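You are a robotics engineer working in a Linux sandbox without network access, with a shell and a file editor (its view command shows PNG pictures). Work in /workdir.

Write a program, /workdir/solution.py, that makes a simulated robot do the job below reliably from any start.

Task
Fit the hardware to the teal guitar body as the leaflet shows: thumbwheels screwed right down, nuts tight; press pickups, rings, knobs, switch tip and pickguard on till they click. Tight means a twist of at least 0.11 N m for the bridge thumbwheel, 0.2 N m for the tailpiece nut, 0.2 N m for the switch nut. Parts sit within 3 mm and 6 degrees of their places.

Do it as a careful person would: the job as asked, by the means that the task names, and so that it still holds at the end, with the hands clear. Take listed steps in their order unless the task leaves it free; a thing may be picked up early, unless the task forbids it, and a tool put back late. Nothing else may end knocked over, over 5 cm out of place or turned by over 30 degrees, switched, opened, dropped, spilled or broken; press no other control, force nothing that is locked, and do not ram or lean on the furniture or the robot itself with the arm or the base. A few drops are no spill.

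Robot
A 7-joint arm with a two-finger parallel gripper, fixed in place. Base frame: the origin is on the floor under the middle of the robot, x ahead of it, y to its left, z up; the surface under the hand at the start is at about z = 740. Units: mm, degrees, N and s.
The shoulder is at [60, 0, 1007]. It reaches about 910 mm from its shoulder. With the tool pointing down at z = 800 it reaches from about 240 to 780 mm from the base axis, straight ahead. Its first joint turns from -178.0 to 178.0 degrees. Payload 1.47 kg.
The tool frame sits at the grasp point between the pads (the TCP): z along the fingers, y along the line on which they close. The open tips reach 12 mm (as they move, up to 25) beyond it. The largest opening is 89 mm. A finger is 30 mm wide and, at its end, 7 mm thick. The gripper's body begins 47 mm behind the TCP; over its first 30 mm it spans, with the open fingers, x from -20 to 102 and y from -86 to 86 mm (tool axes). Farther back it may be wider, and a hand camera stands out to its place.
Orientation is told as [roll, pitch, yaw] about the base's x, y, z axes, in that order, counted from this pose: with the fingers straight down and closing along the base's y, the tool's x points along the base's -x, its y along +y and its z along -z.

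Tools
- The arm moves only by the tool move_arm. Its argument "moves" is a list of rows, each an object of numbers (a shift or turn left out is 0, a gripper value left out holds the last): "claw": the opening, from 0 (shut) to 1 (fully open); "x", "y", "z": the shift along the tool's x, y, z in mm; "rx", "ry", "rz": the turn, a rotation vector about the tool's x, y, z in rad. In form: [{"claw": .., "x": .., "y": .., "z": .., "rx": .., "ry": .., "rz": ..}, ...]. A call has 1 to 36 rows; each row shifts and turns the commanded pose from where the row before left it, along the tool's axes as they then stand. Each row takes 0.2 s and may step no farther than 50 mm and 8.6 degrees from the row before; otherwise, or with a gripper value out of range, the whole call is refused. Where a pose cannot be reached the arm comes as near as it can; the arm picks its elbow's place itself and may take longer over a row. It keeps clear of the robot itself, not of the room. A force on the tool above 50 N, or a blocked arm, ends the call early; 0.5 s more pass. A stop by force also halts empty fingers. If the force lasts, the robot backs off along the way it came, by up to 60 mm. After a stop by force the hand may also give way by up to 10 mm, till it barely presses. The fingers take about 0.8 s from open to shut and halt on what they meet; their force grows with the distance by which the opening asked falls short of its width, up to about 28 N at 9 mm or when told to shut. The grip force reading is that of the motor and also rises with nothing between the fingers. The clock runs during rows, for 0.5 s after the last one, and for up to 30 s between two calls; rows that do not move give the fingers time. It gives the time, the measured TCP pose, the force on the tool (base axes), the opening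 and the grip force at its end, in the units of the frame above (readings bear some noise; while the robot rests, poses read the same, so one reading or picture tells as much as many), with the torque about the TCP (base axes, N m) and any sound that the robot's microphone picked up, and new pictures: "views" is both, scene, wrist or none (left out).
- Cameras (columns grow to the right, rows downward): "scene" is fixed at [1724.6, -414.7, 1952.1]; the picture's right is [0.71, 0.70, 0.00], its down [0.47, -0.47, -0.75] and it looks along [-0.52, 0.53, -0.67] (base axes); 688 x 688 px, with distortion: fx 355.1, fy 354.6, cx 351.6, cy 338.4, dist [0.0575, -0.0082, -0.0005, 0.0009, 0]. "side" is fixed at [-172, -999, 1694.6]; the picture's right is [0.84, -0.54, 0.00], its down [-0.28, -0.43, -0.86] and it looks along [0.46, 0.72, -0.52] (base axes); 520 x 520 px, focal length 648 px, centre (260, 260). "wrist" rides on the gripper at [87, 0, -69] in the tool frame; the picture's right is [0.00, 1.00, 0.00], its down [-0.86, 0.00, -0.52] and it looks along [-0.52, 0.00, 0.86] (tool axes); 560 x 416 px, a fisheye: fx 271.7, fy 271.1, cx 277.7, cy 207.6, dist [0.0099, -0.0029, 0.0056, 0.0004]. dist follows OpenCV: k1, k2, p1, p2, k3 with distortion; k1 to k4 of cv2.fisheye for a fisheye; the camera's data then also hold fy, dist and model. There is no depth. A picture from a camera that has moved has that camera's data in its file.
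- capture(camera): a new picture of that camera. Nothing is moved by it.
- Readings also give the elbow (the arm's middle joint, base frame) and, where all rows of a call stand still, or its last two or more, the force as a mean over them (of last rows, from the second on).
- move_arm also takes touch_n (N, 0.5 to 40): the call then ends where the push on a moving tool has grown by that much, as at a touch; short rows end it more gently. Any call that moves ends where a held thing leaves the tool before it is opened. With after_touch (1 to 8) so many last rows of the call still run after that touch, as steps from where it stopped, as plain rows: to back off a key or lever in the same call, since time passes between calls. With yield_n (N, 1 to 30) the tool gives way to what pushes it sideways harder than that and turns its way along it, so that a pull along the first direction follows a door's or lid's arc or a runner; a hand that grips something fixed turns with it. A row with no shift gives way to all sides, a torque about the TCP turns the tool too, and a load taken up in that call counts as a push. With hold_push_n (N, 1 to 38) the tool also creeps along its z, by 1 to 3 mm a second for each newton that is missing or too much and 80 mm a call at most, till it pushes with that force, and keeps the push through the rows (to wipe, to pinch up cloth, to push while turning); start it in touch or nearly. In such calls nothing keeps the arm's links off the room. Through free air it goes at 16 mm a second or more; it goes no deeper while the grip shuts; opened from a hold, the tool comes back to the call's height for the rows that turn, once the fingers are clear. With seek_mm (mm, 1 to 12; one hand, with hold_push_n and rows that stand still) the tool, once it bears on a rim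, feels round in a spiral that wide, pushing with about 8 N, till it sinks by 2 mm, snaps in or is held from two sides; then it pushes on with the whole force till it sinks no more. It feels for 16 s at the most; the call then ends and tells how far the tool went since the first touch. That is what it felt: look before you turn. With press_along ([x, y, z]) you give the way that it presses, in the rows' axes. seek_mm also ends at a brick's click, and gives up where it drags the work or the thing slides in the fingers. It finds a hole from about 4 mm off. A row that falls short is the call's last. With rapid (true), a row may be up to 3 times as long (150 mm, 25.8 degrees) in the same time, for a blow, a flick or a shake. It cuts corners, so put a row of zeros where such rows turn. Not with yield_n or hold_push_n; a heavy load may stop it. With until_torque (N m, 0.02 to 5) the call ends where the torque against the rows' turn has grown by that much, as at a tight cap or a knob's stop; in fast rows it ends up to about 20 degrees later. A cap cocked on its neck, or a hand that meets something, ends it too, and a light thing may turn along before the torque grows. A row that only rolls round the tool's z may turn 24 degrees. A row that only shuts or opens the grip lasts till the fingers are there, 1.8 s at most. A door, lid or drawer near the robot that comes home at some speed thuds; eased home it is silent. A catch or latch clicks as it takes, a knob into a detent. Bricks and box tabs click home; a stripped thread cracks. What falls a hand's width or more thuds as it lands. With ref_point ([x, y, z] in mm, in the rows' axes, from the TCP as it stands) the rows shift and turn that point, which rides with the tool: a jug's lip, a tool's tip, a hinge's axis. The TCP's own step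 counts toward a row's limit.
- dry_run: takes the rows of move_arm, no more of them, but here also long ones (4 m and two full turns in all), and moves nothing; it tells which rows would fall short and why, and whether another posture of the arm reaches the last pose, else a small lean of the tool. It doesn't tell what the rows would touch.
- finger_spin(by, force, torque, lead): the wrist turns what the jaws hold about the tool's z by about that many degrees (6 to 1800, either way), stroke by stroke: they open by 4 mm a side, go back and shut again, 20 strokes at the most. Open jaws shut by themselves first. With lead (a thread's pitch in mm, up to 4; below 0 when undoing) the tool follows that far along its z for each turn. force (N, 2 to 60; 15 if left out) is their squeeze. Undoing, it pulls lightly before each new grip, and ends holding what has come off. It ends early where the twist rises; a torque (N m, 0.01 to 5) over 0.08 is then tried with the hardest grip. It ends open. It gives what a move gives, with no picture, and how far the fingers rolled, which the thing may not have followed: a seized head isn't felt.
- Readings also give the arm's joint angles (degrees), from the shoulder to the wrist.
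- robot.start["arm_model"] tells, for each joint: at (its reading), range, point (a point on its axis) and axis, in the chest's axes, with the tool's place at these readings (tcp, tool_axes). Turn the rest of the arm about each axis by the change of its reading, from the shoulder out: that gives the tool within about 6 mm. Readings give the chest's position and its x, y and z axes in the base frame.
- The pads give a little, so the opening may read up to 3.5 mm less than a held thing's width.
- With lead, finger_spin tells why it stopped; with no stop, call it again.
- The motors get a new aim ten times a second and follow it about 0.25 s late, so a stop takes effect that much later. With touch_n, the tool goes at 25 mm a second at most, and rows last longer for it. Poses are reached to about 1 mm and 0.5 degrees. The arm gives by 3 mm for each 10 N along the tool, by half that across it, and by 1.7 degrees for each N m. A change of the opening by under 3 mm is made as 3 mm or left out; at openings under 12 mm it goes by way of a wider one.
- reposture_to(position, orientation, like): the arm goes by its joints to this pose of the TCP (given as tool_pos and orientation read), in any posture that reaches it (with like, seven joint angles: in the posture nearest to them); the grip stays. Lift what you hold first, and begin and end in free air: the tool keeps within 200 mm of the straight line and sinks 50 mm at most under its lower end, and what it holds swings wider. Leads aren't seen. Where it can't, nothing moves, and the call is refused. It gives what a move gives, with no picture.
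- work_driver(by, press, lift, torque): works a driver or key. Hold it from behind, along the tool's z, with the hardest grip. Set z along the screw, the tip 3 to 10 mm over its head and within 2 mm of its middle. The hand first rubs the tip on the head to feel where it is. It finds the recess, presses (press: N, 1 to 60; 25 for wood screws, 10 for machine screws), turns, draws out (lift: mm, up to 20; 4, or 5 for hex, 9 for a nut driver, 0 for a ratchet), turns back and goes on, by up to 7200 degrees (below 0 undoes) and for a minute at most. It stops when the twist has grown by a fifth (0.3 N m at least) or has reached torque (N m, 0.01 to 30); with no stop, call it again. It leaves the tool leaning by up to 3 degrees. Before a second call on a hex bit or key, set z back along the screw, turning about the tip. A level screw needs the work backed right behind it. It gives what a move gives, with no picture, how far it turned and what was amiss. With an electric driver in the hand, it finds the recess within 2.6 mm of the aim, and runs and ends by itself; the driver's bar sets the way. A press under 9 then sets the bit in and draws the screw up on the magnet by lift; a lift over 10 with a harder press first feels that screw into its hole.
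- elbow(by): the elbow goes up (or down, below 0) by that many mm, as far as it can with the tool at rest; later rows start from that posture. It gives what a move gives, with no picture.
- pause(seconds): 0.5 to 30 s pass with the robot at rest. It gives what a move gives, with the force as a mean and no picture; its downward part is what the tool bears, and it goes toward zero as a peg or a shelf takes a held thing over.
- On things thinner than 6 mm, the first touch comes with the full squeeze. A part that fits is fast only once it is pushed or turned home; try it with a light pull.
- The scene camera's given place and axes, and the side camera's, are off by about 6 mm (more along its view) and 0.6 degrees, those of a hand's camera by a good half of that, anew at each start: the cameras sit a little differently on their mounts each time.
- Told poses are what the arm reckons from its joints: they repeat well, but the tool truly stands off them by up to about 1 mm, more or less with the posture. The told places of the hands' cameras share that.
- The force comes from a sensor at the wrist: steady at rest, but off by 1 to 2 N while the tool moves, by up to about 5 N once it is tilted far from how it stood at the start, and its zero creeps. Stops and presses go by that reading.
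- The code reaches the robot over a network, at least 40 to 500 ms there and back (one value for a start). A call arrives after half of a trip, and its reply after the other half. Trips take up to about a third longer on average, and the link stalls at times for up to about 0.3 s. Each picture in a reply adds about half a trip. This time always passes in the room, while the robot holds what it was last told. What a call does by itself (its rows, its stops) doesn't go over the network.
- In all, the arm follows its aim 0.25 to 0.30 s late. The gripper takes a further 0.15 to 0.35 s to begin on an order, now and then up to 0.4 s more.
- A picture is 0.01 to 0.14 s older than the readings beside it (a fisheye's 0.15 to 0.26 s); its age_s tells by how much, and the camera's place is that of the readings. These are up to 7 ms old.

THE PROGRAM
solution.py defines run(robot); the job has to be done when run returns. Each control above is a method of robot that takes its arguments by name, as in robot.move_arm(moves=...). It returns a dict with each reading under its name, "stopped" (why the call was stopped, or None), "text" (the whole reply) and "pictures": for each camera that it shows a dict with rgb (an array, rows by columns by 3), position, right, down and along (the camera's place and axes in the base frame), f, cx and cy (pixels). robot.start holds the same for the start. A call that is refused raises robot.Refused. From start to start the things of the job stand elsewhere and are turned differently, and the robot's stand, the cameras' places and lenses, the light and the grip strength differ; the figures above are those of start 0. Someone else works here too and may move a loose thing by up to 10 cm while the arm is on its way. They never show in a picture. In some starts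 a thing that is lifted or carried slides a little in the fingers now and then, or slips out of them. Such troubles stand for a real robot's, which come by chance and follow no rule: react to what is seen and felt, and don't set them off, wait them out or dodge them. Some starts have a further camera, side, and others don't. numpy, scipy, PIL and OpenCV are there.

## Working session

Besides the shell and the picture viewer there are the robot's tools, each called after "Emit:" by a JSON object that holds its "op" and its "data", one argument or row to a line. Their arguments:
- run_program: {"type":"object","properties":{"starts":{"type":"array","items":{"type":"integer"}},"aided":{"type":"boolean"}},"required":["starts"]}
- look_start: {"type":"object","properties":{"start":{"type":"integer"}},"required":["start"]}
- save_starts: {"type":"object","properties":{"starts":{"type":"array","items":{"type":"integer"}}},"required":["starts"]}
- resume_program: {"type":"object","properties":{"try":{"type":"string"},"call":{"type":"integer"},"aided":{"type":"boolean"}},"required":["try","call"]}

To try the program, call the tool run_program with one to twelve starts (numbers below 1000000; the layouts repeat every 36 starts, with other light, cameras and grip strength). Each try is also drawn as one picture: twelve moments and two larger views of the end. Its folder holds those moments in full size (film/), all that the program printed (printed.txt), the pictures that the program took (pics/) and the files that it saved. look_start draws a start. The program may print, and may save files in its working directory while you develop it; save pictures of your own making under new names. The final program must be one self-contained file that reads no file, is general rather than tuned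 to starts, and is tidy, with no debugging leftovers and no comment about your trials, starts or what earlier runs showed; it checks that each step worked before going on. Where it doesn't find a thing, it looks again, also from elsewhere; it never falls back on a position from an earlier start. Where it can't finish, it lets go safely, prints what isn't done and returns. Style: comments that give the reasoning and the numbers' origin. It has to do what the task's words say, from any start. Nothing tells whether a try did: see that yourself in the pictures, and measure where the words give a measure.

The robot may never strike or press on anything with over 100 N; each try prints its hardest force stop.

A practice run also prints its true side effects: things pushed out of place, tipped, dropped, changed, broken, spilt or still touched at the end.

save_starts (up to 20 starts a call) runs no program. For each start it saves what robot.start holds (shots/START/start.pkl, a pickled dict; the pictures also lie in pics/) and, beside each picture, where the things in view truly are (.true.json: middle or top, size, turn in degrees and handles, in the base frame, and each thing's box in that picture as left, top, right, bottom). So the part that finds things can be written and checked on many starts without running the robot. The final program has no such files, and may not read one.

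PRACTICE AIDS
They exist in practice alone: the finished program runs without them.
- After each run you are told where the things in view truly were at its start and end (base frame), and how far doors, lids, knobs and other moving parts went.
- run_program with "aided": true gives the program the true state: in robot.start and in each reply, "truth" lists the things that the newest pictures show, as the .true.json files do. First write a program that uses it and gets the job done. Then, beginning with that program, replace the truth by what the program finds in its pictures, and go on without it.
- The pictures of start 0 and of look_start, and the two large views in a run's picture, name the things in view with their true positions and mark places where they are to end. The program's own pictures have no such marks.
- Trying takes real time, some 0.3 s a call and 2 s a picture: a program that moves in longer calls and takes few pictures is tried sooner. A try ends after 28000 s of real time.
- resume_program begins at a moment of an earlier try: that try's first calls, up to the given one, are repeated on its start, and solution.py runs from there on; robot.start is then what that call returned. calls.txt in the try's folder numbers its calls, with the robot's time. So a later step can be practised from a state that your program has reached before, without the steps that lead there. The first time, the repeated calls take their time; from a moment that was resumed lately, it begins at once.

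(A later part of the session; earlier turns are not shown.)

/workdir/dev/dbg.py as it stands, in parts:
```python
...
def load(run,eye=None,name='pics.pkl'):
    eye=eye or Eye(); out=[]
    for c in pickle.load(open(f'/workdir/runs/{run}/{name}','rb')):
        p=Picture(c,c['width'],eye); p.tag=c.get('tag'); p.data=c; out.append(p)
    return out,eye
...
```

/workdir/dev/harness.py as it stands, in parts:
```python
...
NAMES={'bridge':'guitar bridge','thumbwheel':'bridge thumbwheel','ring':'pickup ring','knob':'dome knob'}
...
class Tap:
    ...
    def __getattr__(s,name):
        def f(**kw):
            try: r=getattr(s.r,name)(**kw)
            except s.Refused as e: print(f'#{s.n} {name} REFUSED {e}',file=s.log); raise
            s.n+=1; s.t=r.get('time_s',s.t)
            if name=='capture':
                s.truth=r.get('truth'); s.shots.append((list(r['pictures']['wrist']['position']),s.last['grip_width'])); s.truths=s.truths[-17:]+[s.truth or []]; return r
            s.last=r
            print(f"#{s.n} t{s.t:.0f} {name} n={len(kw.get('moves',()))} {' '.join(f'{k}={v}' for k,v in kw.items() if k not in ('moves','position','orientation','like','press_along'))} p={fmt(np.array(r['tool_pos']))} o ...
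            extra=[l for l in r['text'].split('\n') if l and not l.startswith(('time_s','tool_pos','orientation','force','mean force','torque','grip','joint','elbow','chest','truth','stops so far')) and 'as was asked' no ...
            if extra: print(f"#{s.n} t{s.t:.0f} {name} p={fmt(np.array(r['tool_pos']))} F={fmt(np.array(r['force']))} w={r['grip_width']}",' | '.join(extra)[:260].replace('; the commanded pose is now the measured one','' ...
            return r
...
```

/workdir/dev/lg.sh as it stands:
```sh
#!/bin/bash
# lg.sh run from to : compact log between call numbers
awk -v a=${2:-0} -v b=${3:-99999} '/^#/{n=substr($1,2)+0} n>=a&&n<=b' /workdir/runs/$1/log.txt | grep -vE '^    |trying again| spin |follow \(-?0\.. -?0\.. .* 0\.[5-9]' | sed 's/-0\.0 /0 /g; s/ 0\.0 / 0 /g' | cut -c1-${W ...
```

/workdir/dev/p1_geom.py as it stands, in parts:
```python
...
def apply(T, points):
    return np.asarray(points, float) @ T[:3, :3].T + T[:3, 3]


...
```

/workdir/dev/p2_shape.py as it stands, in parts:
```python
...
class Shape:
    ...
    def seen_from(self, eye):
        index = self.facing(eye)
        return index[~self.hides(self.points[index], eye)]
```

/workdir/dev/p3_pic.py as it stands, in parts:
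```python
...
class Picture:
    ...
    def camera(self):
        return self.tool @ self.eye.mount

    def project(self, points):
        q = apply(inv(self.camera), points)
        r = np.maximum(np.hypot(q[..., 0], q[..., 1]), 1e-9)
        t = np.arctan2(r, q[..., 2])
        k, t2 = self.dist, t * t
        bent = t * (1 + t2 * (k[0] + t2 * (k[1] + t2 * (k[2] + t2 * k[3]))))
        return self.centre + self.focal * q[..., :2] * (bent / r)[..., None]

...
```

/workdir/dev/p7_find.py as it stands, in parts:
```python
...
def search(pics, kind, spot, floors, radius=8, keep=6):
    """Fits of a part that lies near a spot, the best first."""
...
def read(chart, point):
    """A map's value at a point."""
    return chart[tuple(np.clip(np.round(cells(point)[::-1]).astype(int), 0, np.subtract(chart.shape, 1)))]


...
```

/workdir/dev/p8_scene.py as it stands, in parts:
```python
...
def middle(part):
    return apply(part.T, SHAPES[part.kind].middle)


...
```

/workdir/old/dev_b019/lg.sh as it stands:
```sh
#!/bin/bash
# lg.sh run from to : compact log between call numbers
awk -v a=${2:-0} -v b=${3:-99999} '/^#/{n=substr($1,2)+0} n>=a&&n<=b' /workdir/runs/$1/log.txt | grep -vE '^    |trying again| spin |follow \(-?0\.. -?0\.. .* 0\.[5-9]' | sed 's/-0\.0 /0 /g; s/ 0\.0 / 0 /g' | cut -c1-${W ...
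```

```bash
cd /workdir; grep -n "passed its limit" runs/021*/all.txt | cut -c1-220; for r in 488; do for n in $(grep "passed its limit" runs/021_start$r/all.txt | sed 's/^#\([0-9]*\).*/\1/'); do echo; W=220 dev/lg.sh 021_start$r $((n-45)) $((n+3)); awk -v m=$n '/^#/{n=substr($1,2)+0} n>=m-6&&n<=m+2' runs/021_start$r/all.txt | cut -c1-170; done; done; cat runs/021_start488/printed.txt | tail -5; grep -n "limit" runs/021_start488/calls.txt | cut -c1-300
```

```text
runs/021_start473/all.txt:3100:#4461 t7586 move_arm n=4  p=[393.5 172.3 768.2] o=[-0.2 -0.2 177.3] F=[-0.5 -0.1 1.4] w=3.1 stopped in row 1: the force on the tool passed its limit at 
runs/021_start473/all.txt:3445:#4940 t8682 finger_spin n=0 by=1800 force=15 torque=0.27 lead=0.1 p=[549.3 -35.3 820.6] o=[0.6 0.0 165.4] F=[-2.9 -0.9 3.6] w=8.8 the force on the tool passed its limit at 50 N (the reading
runs/021_start476/all.txt:1510:#2051 t3644 move_arm n=3  p=[616.9 -64.1 816.8] o=[0.0 0.3 -179.9] F=[-5.2 -0.2 7.2] w=38.0 stopped in row 3: the force on the tool passed its limit at 
runs/021_start488/all.txt:1243:#1722 t3126 move_arm n=3  p=[632.3 1.4 821.5] o=[-0.1 0.4 -180.0] F=[-1.1 -1.1 3.8] w=40.4 stopped in row 2: the force on the tool passed its limit at 
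runs/021_start488/all.txt:1262:#1741 t3156 move_arm n=3  p=[628.1 2.9 822.1] o=[-0.5 0.4 179.8] F=[-5.4 -0.2 6.3] w=35.6 stopped in row 3: the force on the tool passed its limit at 
runs/021_start501/all.txt:1039:#1415 t2019 move_arm n=3  p=[613.9 -162.7 817.1] o=[0.2 -0.1 -179.8] F=[-0.9 0.5 1.3] w=39.9 stopped in row 1: the force on the tool passed its limit at 

#1681 t3058 still (0.3 0.2 0.1 0 0.3 -0.2) 0.61
#1685 t3065 down 0.94 [7.8] [-0.1 -0.5 0.7]
#1686 t3067 gripped 82.00
#1692 t3077 hand ring (-0.1 0.1 -0.2 -0.4 0.1 0.2) 0.64 (-0.1 0 -0.3 -0.4 0.1 0.1) 0.65 TRUTH [-0.4 0.1 -1.0] 179
#1697 t3087 touch (0.2 25.3 0.8 -0.1 0.1 -0.2) [-0.1 -0.8 0.9]
#1722 t3126 move_arm p=[632.3 1.4 821.5] F=[-1.1 -1.1 3.8] w=40.4 stopped in row 2: the force on the tool passed its limit at 90 N (the readings are from after the stop)
#1722 t3126 push [9.5 -0.7 4.4] [-0.1 -0.6 0.4] False
#1716 t3118 move_arm n=3  p=[623.8 2.5 816.9] o=[-0.3 0.3 180.0] F=[-6.4 0.1 24.8] w=38.7 
#1717 t3120 move_arm n=3  p=[623.8 2.5 816.9] o=[-0.3 0.4 180.0] F=[-6.5 -0.6 27.4] w=38.7 
#1718 t3121 move_arm n=3  p=[623.8 2.5 816.9] o=[-0.3 0.4 180.0] F=[-8.3 -0.7 30.9] w=38.7 
#1719 t3123 move_arm n=3  p=[623.8 2.4 816.9] o=[-0.3 0.4 180.0] F=[-8.2 -1.4 33.5] w=38.7 
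#1720 t3124 move_arm n=3  p=[623.8 2.4 816.8] o=[-0.3 0.5 180.0] F=[-8.9 -0.4 36.4] w=38.7 
#1721 t3125 move_arm n=3  p=[623.8 2.4 816.8] o=[-0.3 0.5 180.0] F=[-8.7 -1.1 39.0] w=38.7 
#1722 t3126 move_arm n=3  p=[632.3 1.4 821.5] o=[-0.1 0.4 -180.0] F=[-1.1 -1.1 3.8] w=40.4 stopped in row 2: the force on the tool passed its limit at 
#1723 t3128 move_arm n=6  p=[631.9 1.7 825.0] o=[-0.2 0.6 179.9] F=[-0.2 -0.7 0.4] w=39.6 
#1724 t3130 move_arm n=4  p=[631.9 1.7 824.9] o=[-0.2 0.6 179.9] F=[-0.3 -0.6 0.3] w=45.6 

#1697 t3087 touch (0.2 25.3 0.8 -0.1 0.1 -0.2) [-0.1 -0.8 0.9]
#1722 t3126 move_arm p=[632.3 1.4 821.5] F=[-1.1 -1.1 3.8] w=40.4 stopped in row 2: the force on the tool passed its limit at 90 N (the readings are from after the stop)
#1722 t3126 push [9.5 -0.7 4.4] [-0.1 -0.6 0.4] False
#1741 t3156 move_arm p=[628.1 2.9 822.1] F=[-5.4 -0.2 6.3] w=35.6 stopped in row 3: the force on the tool passed its limit at 50 N (the readings are from after the stop)
#1741 t3156 push [5.5 0.1 4.8] [-0.8 -0.2 18.6] False
#1744 t3162 TROUBLE the ring doesn't click
#1735 t3148 move_arm n=4 touch_n=2 p=[622.6 2.8 817.3] o=[0.1 -0.3 -179.9] F=[-0.3 -0.5 0.7] w=39.6 stopped in row 3: the force on the tool changed by as much a
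#1736 t3149 move_arm n=3  p=[623.2 2.7 817.2] o=[0.0 -0.2 -179.9] F=[-1.6 -0.5 5.2] w=40.0 
#1737 t3150 move_arm n=3  p=[623.4 2.7 817.1] o=[0.0 -0.1 -179.9] F=[-1.8 -1.3 6.9] w=40.4 
#1738 t3152 move_arm n=3  p=[623.5 2.6 817.0] o=[0.0 0.0 -179.9] F=[-2.5 -0.6 10.2] w=40.4 
#1739 t3153 move_arm n=3  p=[623.5 2.6 817.0] o=[-0.1 -0.1 -179.9] F=[-4.7 -0.6 13.8] w=40.4 
#1740 t3155 move_arm n=3  p=[623.5 2.7 816.9] o=[0.0 0.0 -179.9] F=[-4.6 -1.1 16.3] w=40.8 
#1741 t3156 move_arm n=3  p=[628.1 2.9 822.1] o=[-0.5 0.4 179.8] F=[-5.4 -0.2 6.3] w=35.6 stopped in row 3: the force on the tool passed its limit at 
#1742 t3158 move_arm n=6  p=[629.6 2.1 825.7] o=[-0.1 0.8 179.8] F=[-0.1 -0.6 0.3] w=40.0 
#1743 t3160 move_arm n=4  p=[629.6 2.0 825.6] o=[-0.1 0.8 179.8] F=[-0.3 -0.7 0.3] w=46.0 
```

```bash
cd /workdir; python - <<'EOF'
import re,glob
for d in sorted(glob.glob('runs/021_*')):
    L=open(d+'/log.txt').read().split('\n'); A={}
    for l in open(d+'/all.txt'):
        A[int(l.split()[0][1:])]=l
    kind=None; tilt=None
    for l in L:
        if '=====' in l: kind=l.split('===== ')[1].split(' real')[0]
        if ' hand ' in l and 'TRUTH' in l: tilt=l.split()[-1]
        if kind=='ring' and ' push [' in l:
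            n=int(l.split()[0][1:]); seq=[]
            while n in A and 'n=3  p' in A[n]:
                F=re.search(r'F=\[(.*?)\]',A[n]).group(1).split(); w=re.search(r'w=([\d.]+)',A[n]).group(1)
                seq.append('%.0f/%s'%(float(F[2]),w[1:]+('!' if 'limit' in A[n] else ''))); n-=1
            print(d[-3:],tilt,l.split()[-1][0],' '.join(seq[::-1]))
EOF
```

```text
468 179 F 3/0.3 6/0.9 9/0.9 11/0.9 16/8.0 18/8.0 21/8.0 24/8.0 26/8.0 30/8.0 33/8.0 35/8.0 38/8.0 41/8.0 44/8.3 45/8.3 46/8.9 48/8.9
468 179 F 3/9.9 7/9.9 10/0.3 12/0.3 16/0.9 17/7.2 22/9.3 24/9.3 26/9.6 26/2.1 33/1.2 1/1.9
468 0 T 3/0.3 6/0.3 9/0.3 12/0.9 18/9.6 17/9.9 20/0.3 20/1.9
468 0 T 3/9.9 6/9.9 10/0.3 13/0.3 14/0.9 16/1.6 18/9.6 22/9.3
469 0 T 3/9.6 6/9.6 9/0.0 12/0.0 15/0.4 18/0.8 17/1.2
469 0 T 3/0.0 5/0.0 9/0.4 11/0.8 14/0.8 17/7.9 19/7.9 22/7.9 25/7.9 27/7.9 30/7.9 33/7.9 35/7.9 37/7.9 39/8.4
470 179 F 4/0.2 8/0.2 10/0.2 12/0.9 15/8.1 18/8.1 21/8.1 24/8.1 27/8.1 29/8.1 33/8.1 35/8.1 38/8.1 41/8.5 44/8.8 45/8.8 49/8.8
470 179 F 4/9.9 7/9.9 10/0.2 13/0.2 16/0.9 17/0.9 19/3.8 1/8.1
470 0 T 3/0.2 7/0.2 10/0.2 13/0.9 13/1.6
470 179 F 3/9.9 7/9.9 10/0.2 12/0.9 16/8.5 19/8.5 21/8.5 24/8.5 27/8.5 30/8.5 32/8.5 36/8.5 38/8.5 42/8.8 42/8.8 46/9.2 47/9.2 48/9.5
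470 179 F 4/0.2 8/0.2 3/2.7 1/8.1
470 0 T 3/9.9 7/9.9 10/0.2 12/0.2 16/0.9 18/8.1
471 1 T 4/9.9 6/9.9 9/9.9 12/0.2 14/0.9 17/8.1 20/8.1 22/8.1 25/8.5 26/8.1
471 0 T 3/9.9 6/9.9 9/0.2 12/0.2 14/0.9 16/0.9 18/8.1 22/9.2 22/9.2 25/9.5
473 0 T 2/0.0 5/0.0 8/0.3 11/0.3 13/0.8 14/0.8 14/2.1
475 1 T 3/0.0 7/0.0 9/0.5 12/0.7 12/0.5
475 0 T 3/0.0 6/0.0 9/0.5 11/0.5 14/0.7 10/9.9
476 180 F 5/0.4 8/0.4 11/0.8 14/8.0 17/8.0 20/8.0 23/8.0 26/8.0 29/8.0 32/8.0 35/8.0 37/8.0 40/8.0 43/8.0 46/8.0 47/8.4 48/8.4 49/8.4
476 180 F 5/0.0 8/0.0 11/0.4 14/0.4 16/0.4 19/0.8 23/8.0 25/8.0 29/8.0 31/8.0 34/8.0 37/8.0 40/8.0 43/8.0 46/8.0 47/8.0 50/8.0
476 179 F 5/0.0 9/0.0 11/0.4 14/0.4 17/0.8 18/8.0 22/8.8 22/1.2 28/8.0 30/8.0 34/8.0 36/8.0 39/8.0 42/8.4 43/4.0 48/8.8 50/9.2 49/3.6 7/8.0!
476 179 F 5/0.0 8/0.4 11/0.4 14/0.8 17/8.0 20/8.0 23/8.0 26/8.0 28/8.0 31/8.0 34/8.0 37/8.0 40/8.0 43/8.0 45/8.4 48/8.8 48/8.8 49/8.8 49/8.8 48/8.8 49/9.2
477 0 T 3/9.9 6/9.9 10/0.3 12/0.3 15/0.7 14/7.5
477 1 T 3/9.9 5/9.9 8/9.9 12/0.3 13/0.7 14/1.0
478 0 T 3/0.3 7/0.3 9/0.3 13/0.6 12/4.2
478 1 T 3/0.0 6/0.0 10/0.3 12/0.3 15/0.6 15/1.3
488 179 F 4/0.4 8/0.4 10/0.8 13/8.4 17/8.7 19/8.4 22/8.7 25/8.7 27/8.7 31/8.7 34/8.7 36/8.7 39/8.7 4/0.4!
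488 179 F 5/0.0 7/0.4 10/0.4 14/0.4 16/0.8 6/5.6!
488 0 T 3/0.0 6/0.0 9/0.0 12/0.4 14/0.8 16/3.2 21/8.0 23/8.0 26/8.0 29/8.4 30/8.4 33/8.4
488 0 T 4/0.0 7/0.0 10/0.4 13/0.4 16/0.8 16/1.2
497 0 T 3/0.0 6/0.0 9/0.3 12/0.9 13/0.9 11/0.8
497 1 T 3/0.0 5/0.0 9/0.3 12/0.9 14/3.2
501 0 T 3/9.9 6/9.9 10/0.2 12/0.2 15/0.9 20/1.3 20/8.8 24/8.8 26/9.2 28/9.5 30/9.5
501 180 F 3/9.9 1/9.9!
501 180 F 3/9.9 7/0.2 9/0.2 12/0.9 13/9.3 0/8.1
501 0 T 2/9.9 6/9.9 9/0.2 12/0.9 14/0.9 16/0.9 19/8.1 23/8.1 25/8.1 28/8.1 31/8.1 32/8.1
```

```bash
cd /workdir; cat > dev/replay.py <<'EOF'
"offline access to recorded surveys and close looks"
from harness import *
import json, glob
@functools.lru_cache(4)
def index(run):
    f=f'/workdir/runs/{run}/index.pkl'
    if os.path.exists(f): return pickle.load(open(f,'rb'))
    ix={}
    for j in sorted(glob.glob(f'/workdir/runs/{run}/pics/*_wrist.json'),key=lambda s:int(os.path.basename(s).split('_')[0])):
        d=json.load(open(j)); ix.setdefault(tuple(np.round(d['position'],1)),[]).append(j)
    pickle.dump(ix,open(f,'wb')); return ix
@functools.lru_cache(3)
def recs(run):
    out=[]
    with open(f'/workdir/runs/{run}/rec.pkl','rb') as f:
        while True:
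            try: out.append(pickle.load(f))
            except EOFError: return out
def num(j): return int(os.path.basename(j).split('_')[0])
def files(run,r):
    ix=index(run); c=[ix[tuple(np.round(p,1))] for p,w in r['shots']]
    sure=[num(x[0]) for x in c if len(x)==1]; ref=np.median(sure) if sure else r['n']
    return [min(x,key=lambda j:abs(num(j)-ref)) for x in c]
def pictures(run,r):
    eye=Eye(); eye.mount,eye.wood=r['before']['mount'],r['before']['wood']; out=[]
    for j,(p,w) in zip(files(run,r),r['shots']):
        d=json.load(open(j)); d['rgb']=cv2.imread(j[:-4]+'png')[...,::-1]; out.append(Picture(d,w,eye))
    return out
def crop(pic,point,mm=35,size=300,parts=()):
    c=pic.project(np.array(point,float)); r=mm*272/np.linalg.norm(pic.camera[:3,3]-point); k=size/(2*r)
    M=np.array([[k,0,size/2-k*c[0]],[0,k,size/2-k*c[1]]]); im=cv2.warpAffine(np.ascontiguousarray(pic.rgb[...,::-1]),M,(size,size),flags=cv2.INTER_CUBIC)
    for kind,T in parts:
        s=SHAPES[kind]; i=s.seen_from(apply(inv(T),pic.camera[:3,3]))
        for u in pic.project(apply(T,s.points[i])): cv2.circle(im,tuple(np.round(M@np.r_[u,1]).astype(int)),1,(0,0,255),-1)
    return im
def label(im,t): cv2.putText(im,t,(3,14),0,0.45,(0,0,0),3); cv2.putText(im,t,(3,14),0,0.45,(255,255,255),1); return im
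def sheet(ims,name,cols=4):
    ims=list(ims); ims+=[np.zeros_like(ims[0])]*(-len(ims)%cols)
    cv2.imwrite(f'/workdir/v/{name}.png',np.vstack([np.hstack(ims[i:i+cols]) for i in range(0,len(ims),cols)]))
def nearest(r,kind,point):
    ts=[t for t in r['truth'] if t['name']==NAMES.get(kind,kind)]
    return min(ts,key=lambda t:np.linalg.norm(np.array(t['centre'])-point),default=None)
RUNS=[os.path.basename(d) for d in sorted(glob.glob('/workdir/runs/021_*'))]
EOF
cat > /tmp/a1.py <<'EOF'
import sys; sys.path.insert(0,'/workdir/dev')
from replay import *
ims=[]
for kind,mm in (('thumbwheel',18),('switch nut',20),('ring',52)):
    got={0:[],1:[]}
    for run in RUNS:
        for r in recs(run):
            if r['what']=='close' and r['result'] and r['result'][0]==kind:
                p=Part(*r['result']); t=nearest(r,kind,middle(p))
                if t and np.linalg.norm(t['centre']-middle(p))<3 and (t['tilt']<3 or t['tilt']>177): got[int(t['tilt']>90)].append((run,r,p,t))
    print(kind,len(got[0]),len(got[1]),got[0][0][3],got[1][0][3] if got[1] else None)
    inv_=got[1][:1]+got[1][-1:]
    for run,r,p,t in inv_:
        up=[g for g in got[0] if g[0]==run][:1] or got[0][:1]
        for g in (up[0],(run,r,p,t)):
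            ims.append(label(crop(pictures(g[0],g[1])[1],middle(g[2]),mm,380),f"{kind} {g[0][-3:]} tilt {g[3]['tilt']}"))
sheet(ims,'faces')
EOF
python /tmp/a1.py
```

```text
thumbwheel 83 4 {'name': 'bridge thumbwheel', 'centre': [485.0, 365.0, 752.0], 'size': [22.0, 22.0, 8.0], 'yaw': -90.0, 'tilt': 0, 'foot_top_z': [748.0, 756.0]} {'name': 'bridge thumbwheel', 'centre': [720.0, -20.0, 788.0], 'size': [22.0, 22.0, 8.0], 'yaw': -61.0, 'tilt': 180, 'foot_top_z': [784.0, 792.0]}
switch nut 16 11 {'name': 'switch nut', 'centre': [485.0, 303.0, 752.0], 'size': [26.0, 26.0, 9.0], 'yaw': -90.0, 'tilt': 0, 'foot_top_z': [748.0, 757.0]} {'name': 'switch nut', 'centre': [392.0, -34.0, 745.0], 'size': [26.0, 26.0, 9.0], 'yaw': 169.0, 'tilt': 180, 'foot_top_z': [740.0, 749.0]}
ring 60 10 {'name': 'pickup ring', 'centre': [612.0, -280.0, 752.0], 'size': [50.0, 82.0, 9.0], 'yaw': -90.0, 'tilt': 0, 'foot_top_z': [748.0, 757.0]} {'name': 'pickup ring', 'centre': [350.0, 115.0, 744.0], 'size': [50.0, 82.0, 9.0], 'yaw': 90.0, 'tilt': 180, 'foot_top_z': [740.0, 749.0]}
```

View /workdir/v/faces.png

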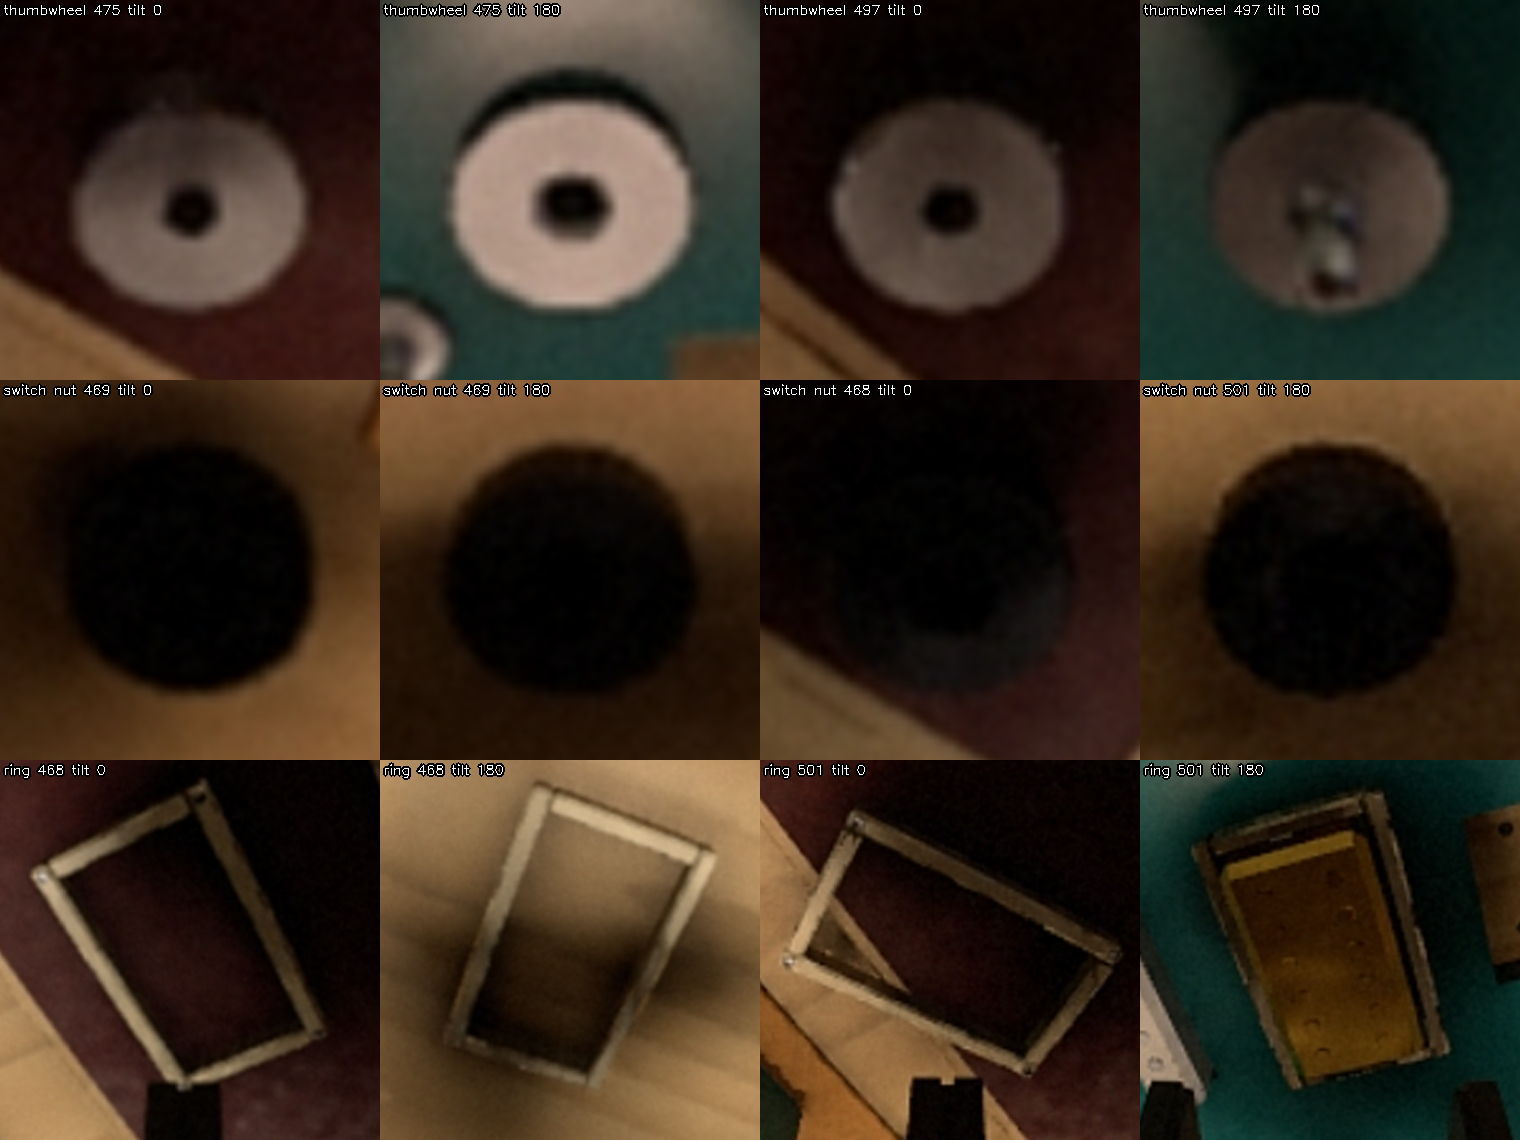

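```bash
cd /workdir; W=170 dev/lg.sh 021_start476 10 130; echo; W=170 dev/lg.sh 021_start473 359 440; echo;  W=170 dev/lg.sh 021_start471 387 1400 | grep -E "DROP|close|plan|TROUB|MISM|truth"
```

```text
#10 t13 body (614.3 25.3 784.0 0.2 0.4 -0.1) 0.70 (88.5 0 -73.9 -31.4 0.6 90.0)
#10 t13 ===== thumbwheel real 36 cpu 7 MB 153
#52 t75 survey 
#59 t114 close thumbwheel (485.8 426.0 748.5 -0.3 -1.3 -1.8) 0.77 0.98 known 0.77 0.98
#59 t114 FLIPPED
#68 t126 close thumbwheel (485.4 426.2 756.4 178.3 -2.2 -2.3) 0.72 0.98 known 0.72 0.98
#68 t126   MISMATCH [485, 427, 752] tilt 0 (array([486., 426., 752.]), 177)
#68 t126 sweep thumbwheel 55.07
#68 t126 TROUBLE the thumbwheel can't be taken as it lies
#77 t168 close thumbwheel (485.6 364.2 748.3 -0.3 0.2 153.9) 0.73 0.97 known 0.72 0.96
#77 t168 plan thumbwheel 0.82 [7.3] 8 (485.6 364.2 774.1 180.0 0 -116.1) (577.6 98.1 816.6 -179.6 -0.2 89.9)
#83 t179 still (0 -0.3 0.1 -0.8 0 0.0) 0.68
#87 t186 down 0.26 [7.3] [0.1 0 -0.0]
#88 t188 gripped 22.00
#94 t200 hand thumbwheel (-0.1 0.5 -0.2 0.1 0 -0.0) 0.47 (0 -1.1 -1.7 3.5 0 0.0) 0.60 TRUTH [0.5 0.9 -0.2] 1
#100 t211 touch (-37.0 73.5 6.4 0.1 0.4 0.1) [0.1 -0.1 0.5]
#110 t225 inspect thumbwheel (0.2 -0.2 3.8 -3.8 1.3 -0.1) 0.59 0.91
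#110 t225 nospin [577, 99, 794] tilt 0
#110 t225 ===== thumbwheel real 572 cpu 94 MB 275
#118 t236 close thumbwheel (485.3 426.5 756.6 179.9 -1.7 -1.2) 0.74 0.99 known 0.74 0.99
#118 t236   MISMATCH [485, 427, 752] tilt 0 (array([485., 426., 753.]), 178)
#118 t236 sweep thumbwheel 55.07
#118 t236 TROUBLE the thumbwheel can't be taken as it lies
#127 t277 close thumbwheel (485.6 426.3 756.1 179.9 -0.6 -1.6) 0.70 1.00 known 0.70 1.00
#127 t277   MISMATCH [485, 427, 752] tilt 0 (array([486., 426., 752.]), 179)
#127 t277 sweep thumbwheel 55.07
#127 t277 TROUBLE the thumbwheel can't be taken as it lies

#359 t606 inspect tailpiece (1.0 0 0.9 0.1 -0.2 -0.1) 0.63 0.82
#359 t606 ===== bridge real 1009 cpu 65 MB 287
#367 t617 close bridge (651.9 203.7 747.0 88.9 -0.1 -0.1) 0.69 0.87 known 0.69 0.87
#367 t617 plan bridge 5.86 [6.7] 4 (604.6 198.1 773.3 178.6 -40.1 0.8) (399.7 26.3 831.3 180.0 50.0 90.0)
#373 t632 still (0.2 -0.3 0.2 0.1 -0.1 -1.5) 0.81
#377 t639 down 0.79 [6.4] [0.8 -0.6 0.2]
#378 t642 gripped 11.20
#380 reposture_to REFUSED it found no way there; nothing moved
#397 t677 close bridge (395.3 -1.1 784.1 9.1 89.8 8.3) 0.68 0.23 known 0.68 0.23
#397 t677   MISMATCH [402, -1, 784] tilt 90 None
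#439 t735 survey 
#439 t735 truth bridge [402, -1, 784] tilt 90

#395 t632 close bridge (683.3 404.9 747.7 -0.5 0 -90.1) 0.77 0.65 known 0.77 0.62
#395 t632 plan bridge 0.98 [8.2] 8 (683.3 401.8 776.3 -180.0 -10.0 89.9) (402.6 1.5 768.6 -180.0 -10.0 -150.0)
#424 t689 close bridge (399.7 0 740.1 -0.8 0.1 30.1) 0.67 0.61 known 0.67 0.60
#424 t689 plan bridge 0.60 [10.1] 8 (399.5 0 766.1 -180.0 0 -149.9) (663.7 98.6 824.3 180.0 0.2 0.1)
#439 t720 DROP bridge 0.66 [588.9 69.9 861.6]
#439 t720 TROUBLE dropped on purpose
#488 t783 truth bridge [482, 49, 747] tilt 90
#496 t799 close bridge (488.9 46.5 747.1 89.5 -0.2 -110.7) 0.69 0.82 known 0.69 0.82
#496 t799 plan bridge 3.77 [8.8] 8 (480.3 40.8 769.8 -179.3 -44.8 68.8) (398.3 -57.4 792.5 180.0 45.0 90.0)
#524 t855 close bridge (405.3 -81.3 784.1 53.4 -89.8 -54.5) 0.65 0.19 known 0.65 0.19
#524 t855   MISMATCH [398, -81, 784] tilt 90 None
#566 t914 truth bridge [398, -81, 784] tilt 90
#608 t983 truth bridge [398, -81, 784] tilt 90
#617 t1002 close bridge (761.4 -325.8 756.1 97.7 -0.5 90.3) 0.35 0.89 known 0.34 0.59
#617 t1002   MISMATCH [398, -81, 784] tilt 90 (array([ 768., -326.,  755.]), 98)
#617 t1002 TROUBLE the bridge can't be taken as it lies
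#626 t1020 close bridge (761.9 -328.2 756.5 97.1 1.5 90.2) 0.33 0.89 known 0.32 0.87
#626 t1020   MISMATCH [398, -81, 784] tilt 90 None
#669 t1076 truth bridge [398, -81, 784] tilt 90
#711 t1150 truth bridge [398, -81, 784] tilt 90
#753 t1221 truth bridge [398, -81, 784] tilt 90
#762 t1240 close bridge (761.6 -329.2 755.6 96.9 -0.1 90.1) 0.36 0.90 known 0.29 0.78
#762 t1240   MISMATCH [398, -81, 784] tilt 90 (array([ 768., -329.,  755.]), 97)
#762 t1240 TROUBLE the bridge can't be taken as it lies
#805 t1300 truth bridge [398, -81, 784] tilt 90
#847 t1370 truth bridge [398, -81, 784] tilt 90
#856 t1389 close bridge (786.1 -459.7 753.3 98.6 -1.0 179.4) 0.33 0.24 known 0.30 0.14
#856 t1389   MISMATCH [398, -81, 784] tilt 90 None
#899 t1447 truth bridge [398, -81, 784] tilt 90
#908 t1466 close bridge (761.5 -331.6 755.7 97.6 -0.4 90.3) 0.35 0.88 known 0.29 0.79
#908 t1466   MISMATCH [398, -81, 784] tilt 90 (array([ 768., -332.,  755.]), 98)
#908 t1466 TROUBLE the bridge can't be taken as it lies
#951 t1525 truth bridge [398, -81, 784] tilt 90
#993 t1595 truth bridge [398, -81, 784] tilt 90
#1002 t1613 close bridge (765.4 -448.8 753.2 89.5 0.9 -0.5) 0.32 0.33 known 0.32 0.15
#1002 t1613   MISMATCH [398, -81, 784] tilt 90 None
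#1045 t1669 truth bridge [398, -81, 784] tilt 90
#1054 t1687 close bridge (761.4 -326.0 756.2 97.3 -0.3 90.3) 0.35 0.89 known 0.30 0.76
#1054 t1687   MISMATCH [398, -81, 784] tilt 90 (array([ 768., -326.,  755.]), 97)
#1054 t1687 TROUBLE the bridge can't be taken as it lies
#1097 t1748 truth bridge [398, -81, 784] tilt 90
#1105 t1763 close bridge (339.1 625.3 752.9 168.6 0.3 -0.1) 0.42 0.28 known 0.26 0.10
#1105 t1763   MISMATCH [398, -81, 784] tilt 90 None
#1148 t1824 truth bridge [398, -81, 784] tilt 90
#1157 t1842 close bridge (770.4 -460.1 752.6 94.9 -0.8 179.6) 0.30 0.27 known 0.33 0.14
#1157 t1842   MISMATCH [398, -81, 784] tilt 90 None
#1200 t1898 truth bridge [398, -81, 784] tilt 90
#1209 t1916 close bridge (761.6 -320.1 755.8 96.6 -0.9 90.3) 0.34 0.87 known 0.30 0.76
#1209 t1916   MISMATCH [398, -81, 784] tilt 90 (array([ 768., -320.,  755.]), 97)
#1209 t1916 TROUBLE the bridge can't be taken as it lies
#1252 t1977 truth bridge [398, -81, 784] tilt 90
#1260 t1992 close bridge (354.5 629.2 744.5 86.1 0.1 -0.0) 0.37 0.27 known 0.25 0.14
#1260 t1992   MISMATCH [398, -81, 784] tilt 90 None
#1303 t2050 truth bridge [398, -81, 784] tilt 90
#1310 t2072 close bridge (803.9 94.5 801.3 79.3 -3.6 -93.6) 0.33 0.65 known 0.28 0.40
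#1310 t2072   MISMATCH [398, -81, 784] tilt 90 None
#1352 t2128 truth bridge [398, -81, 784] tilt 90
#1361 t2146 close bridge (761.6 -326.4 755.9 96.9 -0.5 90.3) 0.35 0.87 known 0.28 0.60
#1361 t2146   MISMATCH [398, -81, 784] tilt 90 (array([ 768., -326.,  755.]), 97)
#1361 t2146 TROUBLE the bridge can't be taken as it lies
```

```bash
cd /workdir; W=170 dev/lg.sh 021_start468 1976 2330 | grep -vE "survey|follow|inspect|truth" | head -70; W=170 dev/lg.sh 021_start476 3052 3200 | grep -vE "survey|follow|inspect|truth"
```

```text
#1976 t3655 ===== control plate real 6354 cpu 694 MB 284
#1986 t3672 close control plate (717.6 364.1 756.4 0.8 -0.3 89.8) 0.76 0.95 known 0.76 0.95
#1986 t3672 plan control plate 2.53 [5.3] 8 (717.6 362.2 780.6 180.0 -15.0 89.8) (518.6 87.4 812.6 -179.6 -15.0 89.3)
#1992 t3688 still (-0.1 0.4 0.1 0.5 -0.4 -0.1) 0.89
#1996 t3696 down 0.53 [4.9] [0.1 -0.2 -0.1]
#1997 t3698 gripped 32.00
#2001 t3708 DROP control plate 0.44 [672.1 299.6 863.3]
#2001 t3708 TROUBLE dropped on purpose
#2058 t3791 close control plate (675.5 312.3 748.8 0.7 -0.1 93.5) 0.79 0.94 known 0.78 0.95
#2058 t3791 plan control plate 2.58 [2.3] 8 (675.5 312.3 774.1 180.0 0 -86.5) (518.6 88.9 809.8 179.6 0 -90.6)
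#2064 t3806 still (-0.1 -0.2 0 0.1 0.1 -0.1) 0.87
#2070 t3816 down 5.97 [0.0] [-0.4 -0.1 0.7]
#2070 t3816 TROUBLE the fingers don't get round the control plate
#2080 t3829 close control plate (675.7 312.2 748.8 1.2 -0.1 93.4) 0.79 0.95 known 0.78 0.95
#2080 t3829 plan control plate 4.13 [2.4] 8 (677.7 280.2 774.1 180.0 0 -86.6) (518.2 56.9 809.8 179.6 0 -90.6)
#2086 t3845 still (-0.2 0 0.3 -0.2 0.2 -0.1) 0.75
#2090 t3852 down 0.90 [1.6] [0.3 0 -0.0]
#2091 t3854 gripped 0.00
#2092 t3856 TROUBLE the fingers didn't close on the control plate's sides
#2145 t3941 close control plate (684.2 312.8 748.7 1.5 0 95.0) 0.79 0.95 known 0.78 0.95
#2145 t3941 plan control plate 4.15 [2.3] 8 (681.5 344.7 774.0 180.0 0 -85.0) (519.0 120.8 809.8 179.6 0 -90.6)
#2151 t3957 still (-0.2 0.1 0.4 0.1 -0.2 -0.1) 0.87
#2155 t3964 down 0.25 [2.5] [0.1 0 -0.2]
#2156 t3966 gripped 0.00
#2157 t3968 TROUBLE the fingers didn't close on the control plate's sides
#2210 t4048 close control plate (683.8 314.1 748.9 1.3 0 90.7) 0.79 0.95 known 0.79 0.95
#2210 t4048 plan control plate 4.06 [2.3] 8 (683.4 344.1 774.2 180.0 0 -89.3) (518.8 118.9 809.8 179.6 0 -90.6)
#2216 t4063 still (-0.1 -0.1 0.3 -0.1 -0.1 -0.0) 0.88
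#2220 t4071 down 0.55 [2.8] [0.1 -0.1 -0.0]
#2221 t4073 gripped 0.00
#2222 t4075 TROUBLE the fingers didn't close on the control plate's sides
#2275 t4155 close control plate (667.1 313.8 748.8 0.1 0 91.9) 0.80 0.95 known 0.79 0.95
#2275 t4155 plan control plate 4.05 [2.3] 8 (666.1 343.7 774.1 180.0 0 -88.1) (518.7 118.9 809.8 179.6 0 -90.5)
#2281 t4172 still (-0.5 -0.1 0.1 0 0.0 -0.1) 0.87
#2285 t4179 down 1.33 [2.8] [0.0 0.2 -0.1]
#2286 t4181 gripped 0.00
#2287 t4183 TROUBLE the fingers didn't close on the control plate's sides
#3052 t5416 ===== pickguard real 9453 cpu 749 MB 297
#3061 t5429 close pickguard (701.9 -327.1 760.6 0 0.5 90.1) 0.69 1.00 known 0.69 1.00
#3061 t5429 plan pickguard 0.81 [8.6] 8 (701.9 -321.0 779.7 180.0 -10.0 -89.9) (538.9 -78.2 813.1 179.4 -10.0 -88.2)
#3067 t5441 still (0.2 -0.6 0.4 0.4 0.9 -0.1) 0.78
#3071 t5448 down 0.47 [8.4] [-0.1 -1.0 1.3]
#3072 t5450 gripped 42.00
#3076 t5458 DROP pickguard 0.65 [534.3 -70.6 861.6]
#3076 t5458 TROUBLE dropped on purpose
#3133 t5547 close pickguard (569.2 624.6 752.2 3.0 2.0 0.0) 0.36 0.25 known 0.24 0.26
#3185 t5642 close pickguard (550.3 -98.4 792.9 18.4 -0.1 93.7) 0.66 1.00 known 0.60 1.00
#3185 t5642 plan pickguard 6.37 [1.2] 4 (560.3 -123.7 818.1 161.6 -4.6 -84.7) (333.5 5.3 766.6 -180.0 -5.0 -150.0)
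#3190 t5657 still (-0.6 -0.8 0.4 0.1 -0.3 0.2) 0.70
#3194 t5664 down 0.89 [1.1] [0.2 -0.9 0.9]
#3195 t5666 gripped 0.00
#3196 t5668 TROUBLE the fingers didn't close on the pickguard's sides
```

```bash
cd /workdir; for d in runs/021_*; do awk -v r=${d: -3} '/=====/{k=$4" "$5} k~/control|pickguard/ && / close /{c=$0; sub(/.*\(/,"",c); sub(/\).*/,"",c)} k~/control|pickguard/ && / plan /{p=$0; sub(/.*\] [48] \(/,"",p); sub(/\).*/,"",p)} k~/control|pickguard/ && / down /{d=$4" "$5} k~/control|pickguard/ && / gripped /{if(substr(d,index(d,"[")+1)+0<4.5) print r,substr(k,1,7),"part",c,"| tool",p,"|",d,$4}' $d/log.txt; done | sed 's/-0\.0/0/g'; grep -A3 -E "^#(2089|2090|2219|2220) " runs/021_start468/all.txt | cut -c1-120 | head -12
```

```text
468 control part 675.7 312.2 748.8 1.2 -0.1 93.4 | tool 677.7 280.2 774.1 180.0 0.0 -86.6 | 0.90 [1.6] 0.00
468 control part 684.2 312.8 748.7 1.5 0 95.0 | tool 681.5 344.7 774.0 180.0 0.0 -85.0 | 0.25 [2.5] 0.00
468 control part 683.8 314.1 748.9 1.3 0.0 90.7 | tool 683.4 344.1 774.2 180.0 0.0 -89.3 | 0.55 [2.8] 0.00
468 control part 667.1 313.8 748.8 0.1 0.0 91.9 | tool 666.1 343.7 774.1 180.0 0 -88.1 | 1.33 [2.8] 0.00
468 control part 659.3 314.8 749.3 0.7 0 94.8 | tool 659.3 314.8 773.6 180.0 0.0 -85.2 | 0.60 [3.3] 32.00
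468 pickgua part 671.3 -324.0 756.8 -18.0 0 89.4 | tool 663.9 -295.9 780.6 -162.0 0.0 -90.6 | 0.39 [1.6] 0.00
468 pickgua part 676.7 -323.6 756.6 -18.1 0.1 80.9 | tool 669.1 -319.4 781.6 -161.9 4.6 -97.6 | 0.49 [1.4] 0.00
468 pickgua part 678.6 -325.2 756.6 -17.9 0.1 89.8 | tool 670.7 -322.1 780.8 -162.1 -0.1 -90.2 | 0.79 [1.5] 0.00
468 pickgua part 682.2 -325.6 756.5 -18.1 0.0 89.0 | tool 674.3 -322.4 780.8 -161.9 0 -91.0 | 1.15 [0.9] 0.00
468 pickgua part 690.7 -326.0 756.7 -18.0 -0.1 89.2 | tool 682.9 -322.9 780.9 -162.0 0.1 -90.8 | 0.78 [2.0] 0.00
468 pickgua part 691.1 -326.7 756.4 -18.0 0.3 88.6 | tool 682.5 -342.5 781.7 162.0 -4.4 90.1 | 0.74 [0.7] 0.00
468 pickgua part 688.6 -328.1 756.5 -17.9 0.3 99.8 | tool 681.4 -334.1 781.7 -162.1 -5.1 -81.8 | 1.06 [1.4] 40.90
469 control part 717.9 265.5 756.9 0.5 -0.1 90.1 | tool 718.0 265.5 780.5 180.0 0.0 -89.9 | 0.86 [4.2] 31.90
469 control part 591.9 140.3 777.0 4.6 17.7 112.3 | tool 590.9 148.3 801.3 175.4 -17.7 -67.7 | 0.62 [2.2] 0.00
469 control part 567.7 158.3 769.6 -4.6 -18.2 -66.5 | tool 566.4 166.5 793.9 -175.4 18.2 113.5 | 0.97 [1.8] 0.00
469 control part 584.5 165.9 768.5 -5.2 -17.0 -65.1 | tool 613.4 109.3 816.0 -175.0 -2.9 113.1 | 0.57 [3.2] 31.90
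469 control part 354.6 -71.9 740.3 0.3 0.1 89.7 | tool 354.6 -71.9 765.6 -180.0 0.0 -90.3 | 0.51 [2.0] 0.00
469 control part 362.0 -56.0 740.1 0 -0.1 -90.5 | tool 362.0 -56.0 765.6 180.0 0 89.5 | 0.70 [2.5] 31.90
471 control part 768.3 364.8 755.6 -0.5 0.0 90.0 | tool 766.2 361.0 780.3 173.5 -39.8 94.2 | 0.56 [3.7] 31.80
473 control part 736.2 268.1 752.6 -14.8 0 101.7 | tool 743.4 200.0 778.0 165.2 -4.8 103.0 | 0.84 [2.4] 32.00
473 control part 392.5 157.0 740.1 -0.3 0.1 -180.0 | tool 392.5 157.0 765.7 180.0 0.0 0.0 | 0.50 [2.4] 0.00
473 control part 392.9 170.5 740.0 -0.3 0.0 179.5 | tool 392.9 170.5 765.7 -180.0 0 -0.5 | 0.34 [2.1] 0.00
473 control part 392.6 152.4 740.2 -0.5 0.0 179.5 | tool 392.6 152.4 765.9 -180.0 0 -0.5 | 0.99 [1.2] 0.00
473 control part 392.5 144.7 740.1 -0.8 0.1 178.6 | tool 392.7 144.6 765.8 -180.0 0.0 -1.4 | 1.03 [2.0] 0.00
473 control part 392.6 155.5 740.0 -0.6 0.1 178.9 | tool 392.5 155.4 765.6 -180.0 0 -1.1 | 0.25 [2.2] 0.00
473 control part 392.6 172.1 739.7 -1.2 0.2 177.1 | tool 392.5 172.1 765.6 -180.0 0 -2.9 | 0.60 [2.3] 3.10
473 control part 392.2 153.7 739.9 -0.7 0.0 176.9 | tool 392.2 153.7 765.6 -180.0 0 -3.1 | 0.90 [2.2] 0.00
473 control part 391.6 135.8 740.0 -0.2 0 176.8 | tool 391.6 135.8 765.7 -180.0 0.0 -3.2 | 0.72 [1.4] 0.00
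473 control part 390.6 120.4 740.1 -1.6 0.1 177.0 | tool 390.9 120.4 765.8 -180.0 0.0 -3.1 | 0.73 [1.8] 0.00
475 control part 770.2 264.0 756.8 0.2 0.1 91.0 | tool 768.3 263.2 779.9 -174.9 10.0 -88.1 | 0.29 [4.3] 32.00
475 pickgua part 567.7 -145.0 792.4 -12.7 -0.4 90.7 | tool 562.2 -142.2 816.6 -167.3 0.4 -89.3 | 0.42 [1.9] 0.00
475 pickgua part 558.5 -144.9 792.6 -21.6 -0.1 92.0 | tool 549.3 -142.2 815.7 -158.4 0.1 -88.0 | 0.58 [2.4] 0.00
475 pickgua part 560.0 -144.9 793.1 -18.5 0.0 91.7 | tool 552.2 -142.3 816.7 -161.9 0.5 -87.9 | 0.55 [2.4] 0.00
476 pickgua part 550.3 -98.4 792.9 18.4 -0.1 93.7 | tool 560.3 -123.7 818.1 161.6 -4.6 -84.7 | 0.89 [1.1] 0.00
476 pickgua part 549.3 -98.4 792.7 18.5 -0.3 91.4 | tool 558.0 -121.4 816.9 161.5 0.3 -88.6 | 0.65 [1.6] 0.00
476 pickgua part 549.6 -98.5 793.1 18.3 -0.2 90.4 | tool 557.6 -120.6 816.8 161.7 0.2 -89.6 | 0.47 [1.7] 0.00
476 pickgua part 549.9 -98.2 792.9 18.6 -0.3 89.0 | tool 558.0 -122.3 818.0 161.3 -4.5 -89.4 | 0.28 [1.0] 0.00
476 pickgua part 550.0 -97.9 792.9 18.5 -0.1 86.6 | tool 557.3 -118.2 818.1 161.4 -4.7 -91.8 | 0.93 [1.3] 0.00
476 pickgua part 549.5 -98.2 792.6 18.5 -0.2 90.6 | tool 557.9 -121.2 816.8 161.5 0.2 -89.4 | 0.70 [1.5] 0.00
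476 pickgua part 549.7 -98.2 792.8 18.2 -0.2 89.7 | tool 558.0 -124.1 817.9 161.6 -4.5 -88.7 | 0.39 [1.4] 0.00
476 pickgua part 550.5 -98.4 792.6 17.8 -0.8 83.1 | tool 556.4 -117.4 817.6 162.1 -4.0 -95.3 | 1.00 [1.7] 0.00
476 pickgua part 549.7 -98.3 792.6 18.2 -0.3 90.3 | tool 558.1 -124.3 817.7 161.8 -4.4 -88.2 | 0.43 [0.9] 0.00
477 control part 717.9 264.8 756.6 0.7 -0.1 90.1 | tool 717.9 264.8 780.2 -180.0 0 90.1 | 0.93 [4.0] 31.90
478 control part 717.9 315.6 756.5 1.9 -0.2 89.7 | tool 717.9 314.6 780.8 -180.0 5.0 -90.3 | 1.04 [3.1] 32.00
488 control part 718.6 314.3 756.6 1.2 0.1 90.2 | tool 718.6 312.3 780.8 -180.0 5.0 -89.8 | 0.85 [4.0] 32.00
497 control part 717.2 414.8 756.1 -0.9 0 89.9 | tool 717.2 411.6 781.1 180.0 -30.0 89.9 | 0.66 [4.4] 31.90
497 pickgua part 530.1 -45.8 792.4 19.4 -0.4 91.6 | tool 539.8 -47.7 820.0 153.6 -41.4 -70.1 | 0.68 [0.3] 0.00
497 pickgua part 526.2 -46.2 792.5 19.4 -0.2 90.6 | tool 536.1 -55.2 820.2 159.5 -18.6 -82.5 | 1.12 [0.2] 0.00
497 pickgua part 520.5 -98.2 777.2 16.0 -41.6 63.6 | tool 519.5 -116.2 796.0 -165.1 -36.8 65.3 | 0.90 [1.3] 4.90
501 control part 718.3 264.3 756.1 1.2 0.0 90.2 | tool 718.4 264.3 779.5 180.0 0.0 -89.8 | 0.43 [3.9] 31.80
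501 control part 580.2 113.1 786.9 -5.7 25.7 73.2 | tool 581.0 124.4 809.9 -174.3 -25.7 -106.8 | 0.62 [2.3] 0.00
#2089 t3850 move_arm n=3  p=[677.9 280.7 799.2] o=[-0.2 0.1 93.4] F=[0.2 -0.1 -0.3] w=39.3 
#2090 t3852 move_arm n=8 touch_n=3.0 p=[678.6 280.2 774.8] o=[0.2 0.2 93.4] F=[0.2 0.0 0.3] w=39.3 
#2091 t3854 move_arm n=4  p=[678.2 280.1 775.2] o=[0.2 0.1 93.4] F=[1.1 -0.2 1.2] w=0.0 
#2092 t3856 move_arm n=4  p=[678.1 280.2 774.9] o=[0.1 0.1 93.5] F=[-0.5 0.6 1.9] w=39.9 
#2093 t3858 move_arm n=5  p=[678.8 279.7 799.6] o=[0.2 0.1 93.4] F=[0.3 0.2 -0.2] w=39.9 
--
#2219 t4068 move_arm n=3  p=[683.2 343.5 799.2] o=[-0.2 0.1 90.8] F=[-0.2 0.1 0.0] w=39.9 
#2220 t4071 move_arm n=8 touch_n=3.0 p=[684.0 344.5 773.7] o=[-0.2 0.1 90.8] F=[0.3 -0.1 -0.1] w=39.9 
#2221 t4073 move_arm n=4  p=[684.3 344.6 775.2] o=[0.1 0.1 90.7] F=[0.9 -0.4 3.0] w=0.0 
#2222 t4075 move_arm n=4  p=[684.3 344.5 774.9] o=[0.1 0.1 90.7] F=[0.8 -0.1 2.1] w=39.9 
#2223 t4077 move_arm n=5  p=[684.2 344.8 798.8] o=[0.1 0.1 90.7] F=[0.1 -0.1 -0.1] w=39.9 
```

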